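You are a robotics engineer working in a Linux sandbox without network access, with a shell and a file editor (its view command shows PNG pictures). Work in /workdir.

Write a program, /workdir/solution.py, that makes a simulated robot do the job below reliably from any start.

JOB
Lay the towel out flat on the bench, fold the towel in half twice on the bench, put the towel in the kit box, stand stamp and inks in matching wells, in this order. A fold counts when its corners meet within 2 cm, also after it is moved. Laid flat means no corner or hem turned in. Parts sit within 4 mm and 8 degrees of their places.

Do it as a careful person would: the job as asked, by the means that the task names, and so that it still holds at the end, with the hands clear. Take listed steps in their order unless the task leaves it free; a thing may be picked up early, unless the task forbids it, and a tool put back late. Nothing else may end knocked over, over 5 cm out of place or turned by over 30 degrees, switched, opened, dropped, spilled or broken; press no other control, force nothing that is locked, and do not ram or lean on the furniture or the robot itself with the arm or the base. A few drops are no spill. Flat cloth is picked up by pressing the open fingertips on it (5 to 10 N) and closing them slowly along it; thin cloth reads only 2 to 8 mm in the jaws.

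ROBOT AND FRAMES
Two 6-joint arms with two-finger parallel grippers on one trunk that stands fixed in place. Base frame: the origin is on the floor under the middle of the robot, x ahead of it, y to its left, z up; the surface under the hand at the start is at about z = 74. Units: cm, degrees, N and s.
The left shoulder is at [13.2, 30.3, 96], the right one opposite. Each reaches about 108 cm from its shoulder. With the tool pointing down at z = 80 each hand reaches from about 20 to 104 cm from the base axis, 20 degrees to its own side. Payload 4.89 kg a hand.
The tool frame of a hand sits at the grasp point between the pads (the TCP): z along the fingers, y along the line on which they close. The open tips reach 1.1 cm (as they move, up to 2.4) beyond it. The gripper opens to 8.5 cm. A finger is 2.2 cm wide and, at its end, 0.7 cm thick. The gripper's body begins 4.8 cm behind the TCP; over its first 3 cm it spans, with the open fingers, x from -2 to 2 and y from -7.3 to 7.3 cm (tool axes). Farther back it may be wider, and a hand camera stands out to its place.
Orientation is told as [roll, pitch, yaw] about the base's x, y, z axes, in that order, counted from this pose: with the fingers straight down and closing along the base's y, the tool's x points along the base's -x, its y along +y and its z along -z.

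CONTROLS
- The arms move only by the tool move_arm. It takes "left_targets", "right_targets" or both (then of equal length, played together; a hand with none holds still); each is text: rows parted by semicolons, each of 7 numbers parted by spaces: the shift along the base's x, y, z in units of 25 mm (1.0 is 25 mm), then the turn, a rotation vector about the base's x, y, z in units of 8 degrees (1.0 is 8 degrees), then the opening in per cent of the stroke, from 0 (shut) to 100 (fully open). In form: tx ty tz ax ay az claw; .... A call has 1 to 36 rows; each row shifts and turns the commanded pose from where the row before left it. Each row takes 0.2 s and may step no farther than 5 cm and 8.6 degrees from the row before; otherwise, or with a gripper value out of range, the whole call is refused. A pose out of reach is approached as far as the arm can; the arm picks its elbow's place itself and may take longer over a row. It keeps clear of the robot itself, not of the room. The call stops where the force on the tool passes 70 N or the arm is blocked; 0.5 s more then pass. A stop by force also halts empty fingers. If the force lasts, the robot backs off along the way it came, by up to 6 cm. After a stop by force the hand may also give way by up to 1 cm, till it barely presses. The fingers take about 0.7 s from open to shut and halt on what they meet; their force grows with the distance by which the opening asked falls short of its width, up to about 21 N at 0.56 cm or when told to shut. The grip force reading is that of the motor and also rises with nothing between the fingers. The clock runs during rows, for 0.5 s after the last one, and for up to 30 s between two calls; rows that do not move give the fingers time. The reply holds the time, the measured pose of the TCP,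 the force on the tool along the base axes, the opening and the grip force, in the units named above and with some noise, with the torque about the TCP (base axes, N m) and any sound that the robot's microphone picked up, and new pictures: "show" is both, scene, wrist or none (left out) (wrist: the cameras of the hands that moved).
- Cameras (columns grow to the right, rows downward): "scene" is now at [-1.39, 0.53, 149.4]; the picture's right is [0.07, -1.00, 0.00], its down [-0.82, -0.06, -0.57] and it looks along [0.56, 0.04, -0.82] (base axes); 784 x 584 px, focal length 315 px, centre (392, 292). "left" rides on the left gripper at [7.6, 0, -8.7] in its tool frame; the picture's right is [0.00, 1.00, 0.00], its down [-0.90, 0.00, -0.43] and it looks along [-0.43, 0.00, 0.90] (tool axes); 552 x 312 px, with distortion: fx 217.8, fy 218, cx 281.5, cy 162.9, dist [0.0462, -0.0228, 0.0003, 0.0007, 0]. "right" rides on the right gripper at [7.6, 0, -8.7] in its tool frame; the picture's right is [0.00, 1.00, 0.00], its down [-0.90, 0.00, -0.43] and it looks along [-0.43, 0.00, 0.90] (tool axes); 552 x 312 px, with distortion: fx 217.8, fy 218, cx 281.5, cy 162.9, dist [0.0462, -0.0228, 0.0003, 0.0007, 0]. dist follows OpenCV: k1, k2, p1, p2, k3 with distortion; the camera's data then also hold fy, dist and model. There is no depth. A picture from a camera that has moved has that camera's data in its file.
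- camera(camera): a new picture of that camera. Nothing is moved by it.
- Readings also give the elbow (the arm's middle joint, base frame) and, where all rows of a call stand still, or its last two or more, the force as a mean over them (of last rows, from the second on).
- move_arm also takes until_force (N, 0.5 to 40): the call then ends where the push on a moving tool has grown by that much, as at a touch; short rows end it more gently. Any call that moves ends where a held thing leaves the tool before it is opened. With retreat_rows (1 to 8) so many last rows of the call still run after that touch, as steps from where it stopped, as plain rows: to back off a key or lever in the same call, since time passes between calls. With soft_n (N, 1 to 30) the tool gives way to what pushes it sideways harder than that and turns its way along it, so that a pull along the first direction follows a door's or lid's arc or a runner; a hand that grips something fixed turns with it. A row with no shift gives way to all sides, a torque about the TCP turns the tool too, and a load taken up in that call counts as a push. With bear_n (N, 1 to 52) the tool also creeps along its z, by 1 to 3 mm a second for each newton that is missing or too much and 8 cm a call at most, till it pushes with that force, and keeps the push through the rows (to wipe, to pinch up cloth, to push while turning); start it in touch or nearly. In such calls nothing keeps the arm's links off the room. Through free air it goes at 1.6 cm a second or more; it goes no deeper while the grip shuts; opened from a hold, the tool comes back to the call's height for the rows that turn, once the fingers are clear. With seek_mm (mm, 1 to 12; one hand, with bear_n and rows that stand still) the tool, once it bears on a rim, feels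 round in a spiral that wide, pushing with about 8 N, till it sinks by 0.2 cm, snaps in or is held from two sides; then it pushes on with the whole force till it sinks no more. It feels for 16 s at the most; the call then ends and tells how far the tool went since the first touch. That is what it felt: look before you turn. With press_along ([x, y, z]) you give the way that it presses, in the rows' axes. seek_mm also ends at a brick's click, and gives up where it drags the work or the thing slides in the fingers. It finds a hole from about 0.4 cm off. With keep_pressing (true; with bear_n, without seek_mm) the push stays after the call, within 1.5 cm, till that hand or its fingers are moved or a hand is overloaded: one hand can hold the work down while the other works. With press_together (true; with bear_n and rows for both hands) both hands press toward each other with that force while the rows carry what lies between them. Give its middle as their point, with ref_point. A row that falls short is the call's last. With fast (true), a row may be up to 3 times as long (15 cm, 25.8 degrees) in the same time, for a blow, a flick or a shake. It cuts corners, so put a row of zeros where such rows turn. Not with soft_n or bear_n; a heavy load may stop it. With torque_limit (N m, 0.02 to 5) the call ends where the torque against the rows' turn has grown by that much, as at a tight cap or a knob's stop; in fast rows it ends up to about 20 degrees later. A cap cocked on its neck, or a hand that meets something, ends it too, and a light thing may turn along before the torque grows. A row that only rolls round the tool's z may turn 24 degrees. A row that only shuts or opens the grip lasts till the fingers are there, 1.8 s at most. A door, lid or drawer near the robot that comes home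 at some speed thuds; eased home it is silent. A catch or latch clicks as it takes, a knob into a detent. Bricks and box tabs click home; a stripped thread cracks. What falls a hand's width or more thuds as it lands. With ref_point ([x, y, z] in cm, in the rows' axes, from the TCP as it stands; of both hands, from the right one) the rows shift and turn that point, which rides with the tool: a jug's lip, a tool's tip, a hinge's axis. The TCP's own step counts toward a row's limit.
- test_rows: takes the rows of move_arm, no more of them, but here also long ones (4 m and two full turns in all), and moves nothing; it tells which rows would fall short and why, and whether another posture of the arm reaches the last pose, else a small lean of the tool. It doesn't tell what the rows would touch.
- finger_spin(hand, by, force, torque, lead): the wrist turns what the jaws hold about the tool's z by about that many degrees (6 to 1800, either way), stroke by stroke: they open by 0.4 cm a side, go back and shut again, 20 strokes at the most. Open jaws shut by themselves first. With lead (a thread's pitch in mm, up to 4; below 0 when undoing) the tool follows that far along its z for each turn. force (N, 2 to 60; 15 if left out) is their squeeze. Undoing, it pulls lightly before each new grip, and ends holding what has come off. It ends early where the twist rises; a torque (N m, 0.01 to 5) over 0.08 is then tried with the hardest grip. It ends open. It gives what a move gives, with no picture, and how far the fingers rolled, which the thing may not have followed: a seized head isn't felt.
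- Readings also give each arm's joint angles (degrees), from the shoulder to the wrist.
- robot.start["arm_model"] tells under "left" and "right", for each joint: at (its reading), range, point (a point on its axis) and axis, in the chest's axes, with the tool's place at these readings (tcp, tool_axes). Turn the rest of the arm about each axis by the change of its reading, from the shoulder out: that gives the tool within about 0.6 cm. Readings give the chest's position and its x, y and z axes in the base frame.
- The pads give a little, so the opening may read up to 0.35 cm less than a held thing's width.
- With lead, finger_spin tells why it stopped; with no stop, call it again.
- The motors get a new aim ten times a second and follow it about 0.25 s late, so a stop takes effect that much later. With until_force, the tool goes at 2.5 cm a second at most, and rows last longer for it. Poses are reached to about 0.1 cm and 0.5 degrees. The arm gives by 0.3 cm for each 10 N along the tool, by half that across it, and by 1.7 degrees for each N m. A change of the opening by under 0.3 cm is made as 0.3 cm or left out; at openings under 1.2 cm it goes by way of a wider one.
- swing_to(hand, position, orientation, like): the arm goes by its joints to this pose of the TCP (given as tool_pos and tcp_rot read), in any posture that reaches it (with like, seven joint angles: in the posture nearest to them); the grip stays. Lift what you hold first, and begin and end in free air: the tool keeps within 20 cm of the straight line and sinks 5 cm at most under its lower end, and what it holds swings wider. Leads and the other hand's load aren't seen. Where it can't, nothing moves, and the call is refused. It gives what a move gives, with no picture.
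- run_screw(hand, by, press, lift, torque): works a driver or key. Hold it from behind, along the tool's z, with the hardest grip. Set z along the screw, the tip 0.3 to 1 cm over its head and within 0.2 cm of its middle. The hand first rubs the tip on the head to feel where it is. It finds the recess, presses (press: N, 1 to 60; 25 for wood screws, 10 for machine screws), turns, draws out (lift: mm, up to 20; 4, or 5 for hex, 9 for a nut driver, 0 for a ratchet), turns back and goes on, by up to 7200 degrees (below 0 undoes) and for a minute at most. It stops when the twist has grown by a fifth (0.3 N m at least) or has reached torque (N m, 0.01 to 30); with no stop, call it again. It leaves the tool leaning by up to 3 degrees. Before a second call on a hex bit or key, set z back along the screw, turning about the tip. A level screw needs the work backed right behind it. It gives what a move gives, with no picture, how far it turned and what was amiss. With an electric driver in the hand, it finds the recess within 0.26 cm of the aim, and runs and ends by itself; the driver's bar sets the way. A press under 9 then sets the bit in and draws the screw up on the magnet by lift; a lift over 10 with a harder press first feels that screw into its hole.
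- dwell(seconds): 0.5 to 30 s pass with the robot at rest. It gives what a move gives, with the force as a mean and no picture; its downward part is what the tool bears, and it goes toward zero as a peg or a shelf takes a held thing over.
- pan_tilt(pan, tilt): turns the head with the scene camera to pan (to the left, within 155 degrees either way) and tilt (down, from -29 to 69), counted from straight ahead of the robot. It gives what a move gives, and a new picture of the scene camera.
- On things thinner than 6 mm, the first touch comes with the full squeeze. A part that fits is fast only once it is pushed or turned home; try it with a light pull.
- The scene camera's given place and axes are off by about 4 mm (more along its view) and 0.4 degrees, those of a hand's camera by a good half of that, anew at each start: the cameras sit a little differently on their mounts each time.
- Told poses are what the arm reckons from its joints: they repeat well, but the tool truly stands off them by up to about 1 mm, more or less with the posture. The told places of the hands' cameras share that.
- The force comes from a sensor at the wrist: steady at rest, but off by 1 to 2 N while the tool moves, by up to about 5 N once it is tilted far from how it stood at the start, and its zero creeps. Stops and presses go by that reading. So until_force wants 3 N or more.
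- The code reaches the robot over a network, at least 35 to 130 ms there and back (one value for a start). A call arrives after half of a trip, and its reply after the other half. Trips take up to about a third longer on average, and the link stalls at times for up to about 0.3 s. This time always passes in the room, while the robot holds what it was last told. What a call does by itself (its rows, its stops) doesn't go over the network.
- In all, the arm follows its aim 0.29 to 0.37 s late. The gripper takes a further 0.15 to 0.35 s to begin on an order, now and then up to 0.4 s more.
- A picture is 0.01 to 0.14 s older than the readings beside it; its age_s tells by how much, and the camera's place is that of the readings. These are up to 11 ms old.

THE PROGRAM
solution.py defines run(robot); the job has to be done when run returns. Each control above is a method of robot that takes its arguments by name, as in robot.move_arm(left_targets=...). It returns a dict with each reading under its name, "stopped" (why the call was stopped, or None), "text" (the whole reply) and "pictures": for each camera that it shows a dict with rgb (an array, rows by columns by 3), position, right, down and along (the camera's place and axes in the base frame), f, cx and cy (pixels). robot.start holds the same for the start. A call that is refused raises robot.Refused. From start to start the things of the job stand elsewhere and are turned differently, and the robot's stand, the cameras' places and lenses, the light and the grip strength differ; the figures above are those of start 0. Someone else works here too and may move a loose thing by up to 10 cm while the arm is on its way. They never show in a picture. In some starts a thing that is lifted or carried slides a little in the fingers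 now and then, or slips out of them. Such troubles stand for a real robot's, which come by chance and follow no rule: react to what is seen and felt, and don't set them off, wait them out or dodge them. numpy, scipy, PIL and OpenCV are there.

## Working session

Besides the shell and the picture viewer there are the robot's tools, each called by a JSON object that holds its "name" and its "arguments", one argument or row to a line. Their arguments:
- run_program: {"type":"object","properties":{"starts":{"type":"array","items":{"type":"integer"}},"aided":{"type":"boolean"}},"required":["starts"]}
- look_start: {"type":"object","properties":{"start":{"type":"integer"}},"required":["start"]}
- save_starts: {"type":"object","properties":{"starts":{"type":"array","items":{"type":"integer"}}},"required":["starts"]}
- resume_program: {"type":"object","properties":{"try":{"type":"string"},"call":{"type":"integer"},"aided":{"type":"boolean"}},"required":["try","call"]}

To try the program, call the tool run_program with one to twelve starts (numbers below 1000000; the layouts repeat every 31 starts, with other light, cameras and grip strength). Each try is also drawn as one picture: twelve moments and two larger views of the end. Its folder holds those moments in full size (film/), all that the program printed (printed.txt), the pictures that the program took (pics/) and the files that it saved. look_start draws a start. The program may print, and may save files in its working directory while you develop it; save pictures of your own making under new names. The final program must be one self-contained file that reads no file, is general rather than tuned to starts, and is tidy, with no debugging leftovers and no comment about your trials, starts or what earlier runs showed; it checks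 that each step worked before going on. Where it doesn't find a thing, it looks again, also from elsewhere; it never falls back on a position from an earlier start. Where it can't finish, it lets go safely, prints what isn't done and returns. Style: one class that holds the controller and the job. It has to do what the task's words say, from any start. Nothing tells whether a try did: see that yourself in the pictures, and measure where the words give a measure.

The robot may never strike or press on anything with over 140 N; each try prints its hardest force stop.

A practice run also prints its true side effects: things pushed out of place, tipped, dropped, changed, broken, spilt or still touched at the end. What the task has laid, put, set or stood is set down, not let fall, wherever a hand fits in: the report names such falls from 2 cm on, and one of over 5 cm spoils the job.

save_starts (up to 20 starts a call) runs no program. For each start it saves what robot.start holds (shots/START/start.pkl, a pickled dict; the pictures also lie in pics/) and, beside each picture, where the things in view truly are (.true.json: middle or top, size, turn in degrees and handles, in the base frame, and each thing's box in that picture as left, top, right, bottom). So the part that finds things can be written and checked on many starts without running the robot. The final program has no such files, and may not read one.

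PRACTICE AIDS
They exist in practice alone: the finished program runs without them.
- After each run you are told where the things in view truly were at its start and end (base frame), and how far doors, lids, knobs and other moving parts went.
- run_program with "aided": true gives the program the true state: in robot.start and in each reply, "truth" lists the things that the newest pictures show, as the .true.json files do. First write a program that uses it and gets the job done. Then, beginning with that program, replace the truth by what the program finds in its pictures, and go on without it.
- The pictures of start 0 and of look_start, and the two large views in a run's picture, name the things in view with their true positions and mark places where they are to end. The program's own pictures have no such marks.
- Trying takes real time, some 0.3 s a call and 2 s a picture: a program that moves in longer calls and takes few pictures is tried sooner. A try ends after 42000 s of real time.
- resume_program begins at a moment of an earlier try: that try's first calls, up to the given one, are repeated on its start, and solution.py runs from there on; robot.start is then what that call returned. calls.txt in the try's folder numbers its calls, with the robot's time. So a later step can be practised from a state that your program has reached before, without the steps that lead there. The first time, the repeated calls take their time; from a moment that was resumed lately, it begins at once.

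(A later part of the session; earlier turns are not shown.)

View /workdir/tmp/a.png

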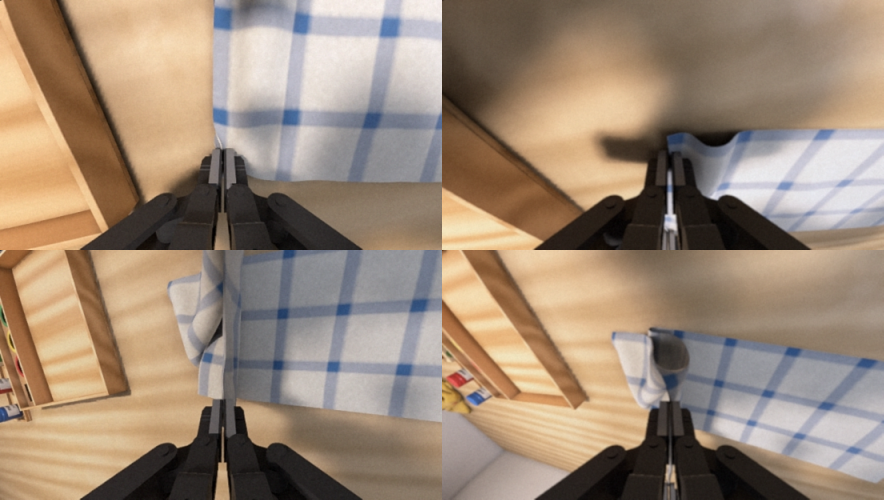

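```bash
cd /workdir && python3 - <<'EOF'
s=open('dev/q.py').read()
a=s.index("    def over("); b=s.index("    def pic():")
open('tmp/over_test.py','w').write(s[a:b])
s=s[:a]+"""    def gather(to,z,f=10):
        j.stroke(dict.fromkeys(HANDS,0*way),to,f,(4,8,3)); K(); pic(); print([round(j.pose(h)[2],2) for h in HANDS])
        j.go({h:[j.shifted(P[h],z=74+z)] for h in HANDS},step=.5); j.set_jaws(HANDS,0.); K(); pic()
"""+s[b:]
open('dev/q.py','w').write(s)
EOF
dev/q.sh "stand(0,5.4); gather(1.6,.6); to(6,6); pic(); hang()" "MORE=-.5"
```

```text
19:14:31
```

{"name": "resume_program", "arguments": {
  "try": "105_start25",
  "call": 133,
  "aided": true
}}

```text
start 25: the program ran to its end; ended at 342 s after 13 calls; force stops 0; side effects: towel is still touched; picture: runs/113_start25/film.png
truly, at the start (base frame, cm): towel middle [76.7, 16.5, 76.3], its own corners [[73.8, 28.4, 74.1], [82.9, 17.0, 74.1], [65.1, 9.1, 74.1], [75.8, 28.2, 74.4]], 16% lying open; bench top [82.3, -39.5, 74.0], turned -90.0 degrees; kit box top [58.8, -31.2, 74.5], turned -90.0 degrees; dot stamp middle [60.2, -56.6, 77.6], turned 173.0 degrees; red ink pot middle [66.8, -57.3, 76.9], turned -97.0 degrees; yellow ink pot middle [53.7, -55.8, 76.9], turned -97.0 degrees; green ink pot middle [48.0, -56.3, 76.9], turned -50.0 degrees; blue ink pot middle [73.3, -58.1, 76.9], turned -97.0 degrees; kit box middle [58.8, -34.5, 75.8], turned -90.0 degrees; ink tray middle [60.2, -56.6, 74.5], turned -97.0 degrees
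truly, at the end (base frame, cm): towel middle [68.6, 10.6, 87.0], its own corners [[70.6, 9.6, 74.2], [70.3, 14.1, 74.1], [79.7, 9.9, 77.2], [75.5, 6.9, 75.9]], 8% lying open; kit box top [58.8, -31.2, 74.5], turned -90.0 degrees; dot stamp middle [60.2, -56.6, 77.6], turned 173.0 degrees; red ink pot middle [66.8, -57.3, 76.9], turned -97.0 degrees; yellow ink pot middle [53.7, -55.8, 76.9], turned -97.0 degrees; green ink pot middle [48.0, -56.3, 76.9], turned -50.0 degrees; blue ink pot middle [73.3, -58.1, 76.9], turned -97.0 degrees
f2.pin 4 len -0.3 -0.2  0.2  0.4 out  0.9  0.6 -0.6 -0.4 at 23.6 16.7 z  0.4  0.0  0.0  0.0 | 47.4/47.4 | top 0.9 w 5.42 5.42
f2.pin 5 len -0.2 -0.1  0.1  0.3 out  0.9  0.7 -0.7 -0.4 at 21.6 16.9 z  0.4  0.0  0.0  0.0 | 43.5/43.5 | top 2.2 w 1.36 1.4
[np.float64(74.27), np.float64(74.35)]
f2.pin 8 len -0.1  0.0 -0.0  0.3 out  0.9  0.7 -0.7 -0.5 at 21.4 16.4 z  0.4  0.0  0.0  0.0 | 43.1/43.1 | top 2.3 w 0.49 1.05
f2.hang 13 len -3.1  0.1 -0.1 -1.8 out  8.7  0.1 -0.1  5.3 at 23.8  9.3 | 10.3/10.8 | top 25.5 w 0.49 1.05
```

```bash
cd /workdir && python3 dev/lc.py 3
```

```text
(no output)
```

View /workdir/tmp/a.png

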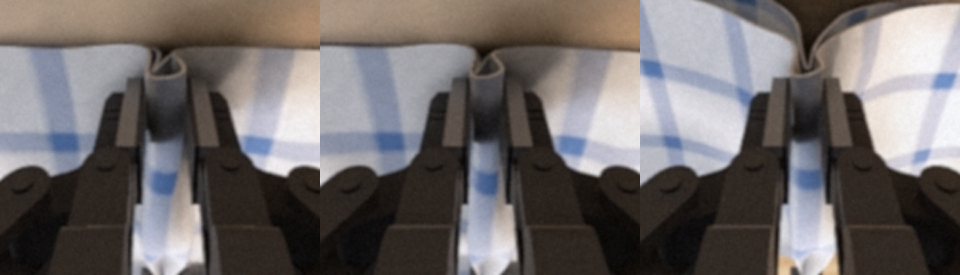

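```bash
cd /workdir && sed -i 's/for h in HANDS: P\[h\]=j.shifted(P\[h\],off\*way)/for h,o in zip((a,b),off): P[h]=j.shifted(P[h],o*way)/' dev/q.py && dev/q.sh "stand((.2,.5),5.2); j.picture(a); pic(); gather(1.2,.5); to(6,6); pic(); hang()" "MORE=-.5"
```

```text
19:17:57
```

{"name": "resume_program", "arguments": {
  "try": "105_start25",
  "call": 133,
  "aided": true
}}

```text
start 25: the program ran to its end; ended at 343 s after 15 calls; force stops 0; side effects: towel is still touched; picture: runs/114_start25/film.png
truly, at the start (base frame, cm): towel middle [76.7, 16.5, 76.3], its own corners [[73.8, 28.4, 74.1], [82.9, 17.0, 74.1], [65.1, 9.1, 74.1], [75.8, 28.2, 74.4]], 16% lying open; bench top [82.3, -39.5, 74.0], turned -90.0 degrees; kit box top [58.8, -31.2, 74.5], turned -90.0 degrees; dot stamp middle [60.2, -56.6, 77.6], turned 173.0 degrees; red ink pot middle [66.8, -57.3, 76.9], turned -97.0 degrees; yellow ink pot middle [53.7, -55.8, 76.9], turned -97.0 degrees; green ink pot middle [48.0, -56.3, 76.9], turned -50.0 degrees; blue ink pot middle [73.3, -58.1, 76.9], turned -97.0 degrees; kit box middle [58.8, -34.5, 75.8], turned -90.0 degrees; ink tray middle [60.2, -56.6, 74.5], turned -97.0 degrees
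truly, at the end (base frame, cm): towel middle [70.4, 10.0, 87.6], its own corners [[76.0, 8.7, 76.1], [78.4, 7.5, 75.6], [79.7, 8.7, 77.2], [75.8, 7.0, 76.0]], 5% lying open; kit box top [58.8, -31.2, 74.5], turned -90.0 degrees; dot stamp middle [60.2, -56.6, 77.6], turned 173.0 degrees; red ink pot middle [66.8, -57.3, 76.9], turned -97.0 degrees; yellow ink pot middle [53.7, -55.8, 76.9], turned -97.0 degrees; green ink pot middle [48.0, -56.3, 76.9], turned -50.0 degrees; blue ink pot middle [73.3, -58.1, 76.9], turned -97.0 degrees
f2.pin 4 len -0.3 -0.1  0.1  0.4 out  0.9  0.6 -0.6 -0.5 at 23.6 16.7 z  0.4  0.0  0.0  0.0 | 47.4/47.4 | top 0.9 w 5.25 5.25
f2.pin 7 len -0.3 -0.1  0.1  0.3 out  0.8  0.5 -0.5 -0.2 at 21.5 17.0 z  0.4  0.0  0.0  0.0 | 43.2/43.2 | top 2.2 w 1.08 1.15
[np.float64(74.27), np.float64(74.34)]
f2.pin 10 len -0.6 -0.1  0.1  0.4 out  1.4  0.9 -0.9 -0.6 at 21.1 17.1 z  0.4  0.0  0.0  0.0 | 42.5/42.5 | top 2.3 w 0.35 0.45
f2.hang 15 len -1.4  0.2 -0.2 -0.2 out  2.3  1.3 -1.3 -1.1 at 22.1 15.9 | 4.3/4.4 | top 25.6 w 0.35 0.38
```

```bash
cd /workdir && python3 dev/lc.py 5
```

```text
(no output)
```

View /workdir/tmp/a.png

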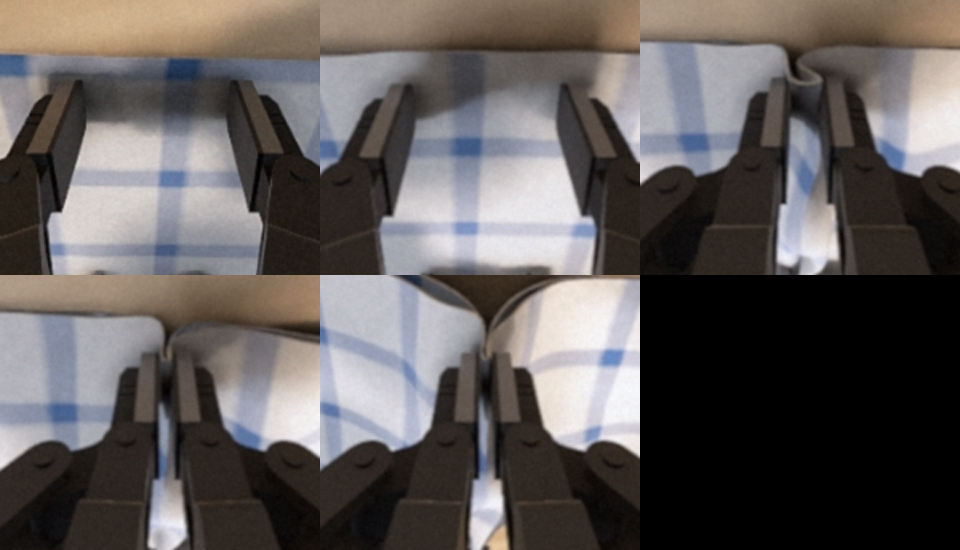

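```bash
cd /workdir && dev/q.sh "stand((.2,.5),6.5); close(10,11); pic(); to(6,6); pic(); hang()" "MORE=.8"
```

```text
19:21:31
```

{"name": "resume_program", "arguments": {
  "try": "105_start25",
  "call": 133,
  "aided": true
}}

```text
start 25: the program ran to its end; ended at 343 s after 10 calls; force stops 0; side effects: towel is still touched; picture: runs/115_start25/film.png
truly, at the start (base frame, cm): towel middle [76.7, 16.5, 76.3], its own corners [[73.8, 28.4, 74.1], [82.9, 17.0, 74.1], [65.1, 9.1, 74.1], [75.8, 28.2, 74.4]], 16% lying open; bench top [82.3, -39.5, 74.0], turned -90.0 degrees; kit box top [58.8, -31.2, 74.5], turned -90.0 degrees; dot stamp middle [60.2, -56.6, 77.6], turned 173.0 degrees; red ink pot middle [66.8, -57.3, 76.9], turned -97.0 degrees; yellow ink pot middle [53.7, -55.8, 76.9], turned -97.0 degrees; green ink pot middle [48.0, -56.3, 76.9], turned -50.0 degrees; blue ink pot middle [73.3, -58.1, 76.9], turned -97.0 degrees; kit box middle [58.8, -34.5, 75.8], turned -90.0 degrees; ink tray middle [60.2, -56.6, 74.5], turned -97.0 degrees
truly, at the end (base frame, cm): towel middle [70.5, 10.0, 86.8], its own corners [[77.9, 8.6, 76.4], [77.0, 11.1, 74.1], [79.5, 8.9, 76.1], [78.1, 6.5, 76.3]], 6% lying open; kit box top [58.8, -31.2, 74.5], turned -90.0 degrees; dot stamp middle [60.2, -56.6, 77.6], turned 173.0 degrees; red ink pot middle [66.8, -57.3, 76.9], turned -97.0 degrees; yellow ink pot middle [53.7, -55.8, 76.9], turned -97.0 degrees; green ink pot middle [48.0, -56.3, 76.9], turned -50.0 degrees; blue ink pot middle [73.3, -58.1, 76.9], turned -97.0 degrees
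f2.pin 4 len -0.3 -0.2  0.2  0.4 out  0.9  0.6 -0.6 -0.4 at 23.6 16.7 z  0.4  0.0  0.0  0.0 | 47.4/47.4 | top 0.9 w 6.51 6.51
f2.pin 5 len -0.8  0.0 -0.0  0.1 out  1.3  0.6 -0.6 -0.4 at 21.2 16.6 z  0.3  0.0  0.0  0.0 | 42.6/42.6 | top 2.9 w 0.35 0.53
f2.hang 10 len -0.8  1.2 -1.2 -1.0 out  2.2 -0.7  0.7  1.5 at 21.5 15.7 | 4.7/5.2 | top 25.5 w 0.35 0.45
```

```bash
cd /workdir && python3 - <<'EOF'
import cv2,glob,numpy as np,sys
sys.path.insert(0,'dev'); from t5 import recs
T=[]
for r in('109','115'):
    fs=[f for f in sorted(glob.glob(f'runs/{r}_start25/pics/*right.png'))][-(2 if r=='115' else 1):]
    T+=[cv2.resize(np.uint8(255*(cv2.imread(f)[135:225,231:331]/255.)**.6),None,fx=3.4,fy=3.4,interpolation=cv2.INTER_CUBIC) for f in fs]
cv2.imwrite('tmp/a.png',np.hstack(T))
for r in('107','108','109','113','114','115'):
    for x in recs(f'runs/{r}_start25'):
        s=x[2]
        if s['right_force'][2]>5: print(r,x[0],s['right_force'],s['right_torque'],s['left_force'],s['left_torque']); break
EOF
```

```text
107 3 [-1.9, -1.0, 10.7] [-0.04, 0.05, -0.01] [-0.1, -0.4, 10.9] [0.09, 0.0, 0.01]
108 6 [-2.4, -0.2, 10.5] [0.06, -0.03, 0.02] [2.1, -0.6, 9.3] [0.04, -0.13, 0.0]
109 2 [-0.4, 0.3, 25.6] [0.08, -0.17, -0.05] [1.4, -0.2, 22.7] [0.13, -0.09, -0.03]
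113 5 [-0.6, -1.5, 10.5] [-0.01, -0.1, -0.01] [-0.2, 0.7, 9.4] [0.08, -0.1, -0.02]
114 7 [-0.1, 0.3, 10.5] [0.04, -0.12, 0.0] [2.0, -0.8, 8.9] [0.06, -0.11, 0.0]
115 5 [-2.4, -1.7, 11.1] [0.0, -0.04, -0.01] [-0.3, -1.4, 8.6] [-0.08, -0.09, -0.01]
```

View /workdir/tmp/a.png

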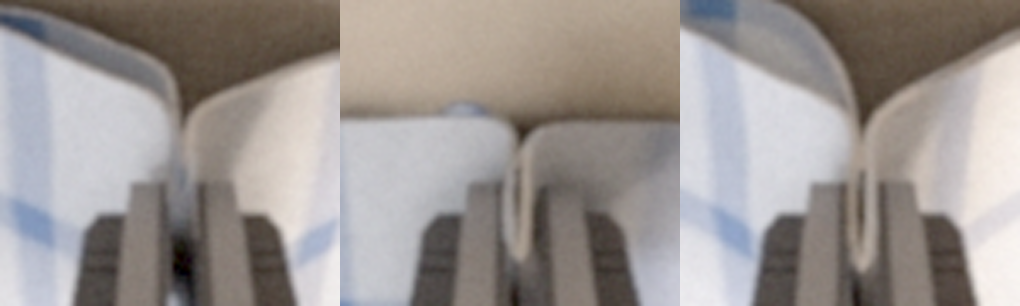

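```bash
cd /workdir && cat > dev/lc.py <<'EOF'
# last N hand pictures of the newest run, cropped round the fingertips
import sys,glob,os,cv2,numpy as np
r=sorted(os.listdir('runs'))[-1]; fs=[f for f in sorted(glob.glob(f'runs/{r}/pics/*.png')) if 'scene' not in f][-int(sys.argv[1]):]
im=[cv2.resize(np.uint8(255*(cv2.imread(f)[135:235,216:346]/255.)**.65),None,fx=2.2,fy=2.2,interpolation=cv2.INTER_CUBIC) for f in fs]; n=min(len(im),4); im+=[0*im[0]]*(-len(im)%n)
cv2.imwrite('tmp/a.png',np.vstack([np.hstack(im[i:i+n]) for i in range(0,len(im),n)]))
EOF
dev/q.sh "stand((.2,.5),6.5); gather(4.0,.8); to(6,6); pic(); hang()" "MORE=-.5"
```

```text
19:26:02
```

{"name": "resume_program", "arguments": {
  "try": "105_start25",
  "call": 133,
  "aided": true
}}

```text
start 25: the program ran to its end; ended at 336 s after 13 calls; force stops 0; side effects: towel is still touched; picture: runs/116_start25/film.png
truly, at the start (base frame, cm): towel middle [76.7, 16.5, 76.3], its own corners [[73.8, 28.4, 74.1], [82.9, 17.0, 74.1], [65.1, 9.1, 74.1], [75.8, 28.2, 74.4]], 16% lying open; bench top [82.3, -39.5, 74.0], turned -90.0 degrees; kit box top [58.8, -31.2, 74.5], turned -90.0 degrees; dot stamp middle [60.2, -56.6, 77.6], turned 173.0 degrees; red ink pot middle [66.8, -57.3, 76.9], turned -97.0 degrees; yellow ink pot middle [53.7, -55.8, 76.9], turned -97.0 degrees; green ink pot middle [48.0, -56.3, 76.9], turned -50.0 degrees; blue ink pot middle [73.3, -58.1, 76.9], turned -97.0 degrees; kit box middle [58.8, -34.5, 75.8], turned -90.0 degrees; ink tray middle [60.2, -56.6, 74.5], turned -97.0 degrees
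truly, at the end (base frame, cm): towel middle [69.3, 10.2, 86.2], its own corners [[71.5, 6.4, 74.1], [73.1, 9.7, 74.1], [80.6, 7.9, 75.8], [78.3, 5.9, 77.2]], 8% lying open; kit box top [58.8, -31.2, 74.5], turned -90.0 degrees; dot stamp middle [60.2, -56.6, 77.6], turned 173.0 degrees; red ink pot middle [66.8, -57.3, 76.9], turned -97.0 degrees; yellow ink pot middle [53.7, -55.8, 76.9], turned -97.0 degrees; green ink pot middle [48.0, -56.3, 76.9], turned -50.0 degrees; blue ink pot middle [73.3, -58.1, 76.9], turned -97.0 degrees
f2.pin 4 len -0.3 -0.1  0.1  0.4 out  0.9  0.6 -0.6 -0.5 at 23.6 16.7 z  0.4  0.0  0.0  0.0 | 47.4/47.4 | top 0.9 w 6.51 6.51
f2.pin 5 len -0.3 -0.0  0.0  0.3 out  0.7  0.5 -0.5 -0.3 at 23.3 16.8 z  0.3  0.0  0.0  0.0 | 46.9/46.9 | top 0.9 w 5.84 5.81
[np.float64(73.8), np.float64(73.91)]
f2.pin 8 len  0.1  0.5 -0.5 -0.3 out  1.3  0.8 -0.8 -0.6 at 21.7 17.3 z  0.3  0.0  0.0  0.0 | 43.5/43.5 | top 2.1 w 0.32 1.05
f2.hang 13 len -1.7  0.0  0.0 -3.1 out  8.1  0.4 -0.4  6.3 at 23.9 11.2 | 9.4/9.5 | top 25.6 w 0.32 1.05
```

```bash
cd /workdir && python3 dev/lc.py 3
```

```text
(no output)
```

View /workdir/tmp/a.png

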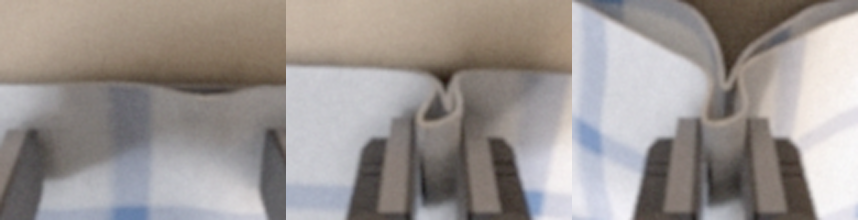

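```bash
cd /workdir && grep -v "^>>" runs/116_start25/log.txt | sed -n '4,8p' | cut -c1-330; grep -v "^>>" runs/115_start25/log.txt | sed -n '4,5p' | cut -c1-200
```

```text
4 t323 r35 settle  r[76.5,8.3,73.8,166.7,-7.0,1.6] F[-0.3,-0.3,2.0] w6.51 stopped in row 6 (right hand): the force on the tool changed by as much as was asked; the 
5 t325 r44 stroke  l[63.9,11.5,73.8,-13.1,7.0,-1.6] F[-0.5,-0.1,0.8] w5.84 r[76.5,8.3,73.9,166.7,-6.4,1.6] F[0.1,-0.4,1.9] w5.81 stopped in row 6 (left hand): the held thing left the tool; the commanded pose is now the 
6 t325 r44  right 
7 t327 r49   l[63.8,11.6,74.7,-13.1,7.0,-1.7] F[-0.3,0.1,-1.0] w4.03 r[76.5,8.3,74.6,166.7,-6.7,1.8] F[0.0,-0.5,0.0] w3.92 
8 t329 r56 set_jaws  l[63.8,11.6,74.7,-13.1,7.1,-1.8] F[-0.5,-0.3,-0.7] w0.32 r[76.5,8.3,74.6,166.8,-6.7,1.8] F[0.0,-0.4,-0.1] w1.05 
4 t322 r72 settle  r[76.5,8.3,73.8,166.7,-7.1,1.6] F[0.1,-0.5,1.9] w6.51 stopped in row 6 (right hand): the force on the tool changed by as much as was asked; the 
5 t335 r137 stroke  l[63.9,11.6,74.3,-13.1,7.4,-1.7] F[-0.3,-1.4,8.6] w0.35 r[76.5,8.3,74.3,166.8,-6.5,1.7] F[-2.4,-1.7,11.1] w0.53 
```

```bash
cd /workdir && ls runs | tail -2 && grep -h "stroke" runs/104_*/log.txt | grep -c "left the tool"; grep -h "/stroke" runs/104_*/log.txt | wc -l; grep -h "stroke" runs/104_*/log.txt | grep "left the tool" | awk '{print $4}' | sort | uniq -c; cat dev/q.py | cut -c1-200
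```

```text
115_start25
116_start25
1
159
      1 pinch_ruck/pinch_ridge/stroke
SETUP={'105_start25:23':([70.2,10.3],256.8,[2,1,0,3])}
_log=log
def log(*a):
    _log(*a)
    if str(a[0])[:4] in('>> K','>> V'): print(' '.join(map(str,a))[5:])
@resumed
def run(j):
    j.limit=5000; j.picture('scene'); m,hd,j.order=SETUP[j.key]; c=j.crease_at(np.array(m),hd,48.4,17.6,2); c.drop-=MORE
    j.plan=p=j.plan_lift(c); j.phase='f2'; j.leg=1; P={h:g.pose for h,g in p.holds[0].items()}; way=j.toward(hd); hem=j.leftward(way); a,b=sorted(HANDS,key=lambda h:P[h][:2]@hem)
    def K(): K_(j,'pin')
    def close(f=10,rows=9): j.stroke(dict.fromkeys(HANDS,0*way),0.,f,(4,rows,3)); K()
    def to(za,zb): j.go({a:[j.shifted(P[a],z=74+za)],b:[j.shifted(P[b],z=74+zb)]},step=1.2)
    def stand(off,op):
        for h,o in zip((a,b),off): P[h]=j.shifted(P[h],o*way)
        j.go({h:[j.shifted(j.pose(h),z=75),j.shifted(P[h],z=75)] for h in HANDS},opening=op); j.settle(P); K()
    def gather(to,z,f=10):
        j.stroke(dict.fromkeys(HANDS,0*way),to,f,(4,8,3)); K(); pic(); print([round(j.pose(h)[2],2) for h in HANDS])
        j.go({h:[j.shifted(P[h],z=74+z)] for h in HANDS},step=.5); j.set_jaws(HANDS,0.); K(); pic()
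    def pic(): j.picture(b)
    def regrip(h,z,op,look=False):
        j.set_jaws([h],op); look and pic(); j.go({h:[j.shifted(P[h],z=74+z)]},step=1.2); look and pic(); j.set_jaws([h],0.); K()
    def hang(z=23.5):
        j.go({h:[j.shifted(P[h],.09*hem*(1 if h==b else -1),74+z-MORE)] for h in HANDS},step=2,ease=6); j.call('dwell',seconds=1.); K_(j,'hang')
    def fly(): j.leg=0; j.fly(p); K_(j,'see')
    exec(OPS,dict(globals(),**locals()))
MORE=0
```

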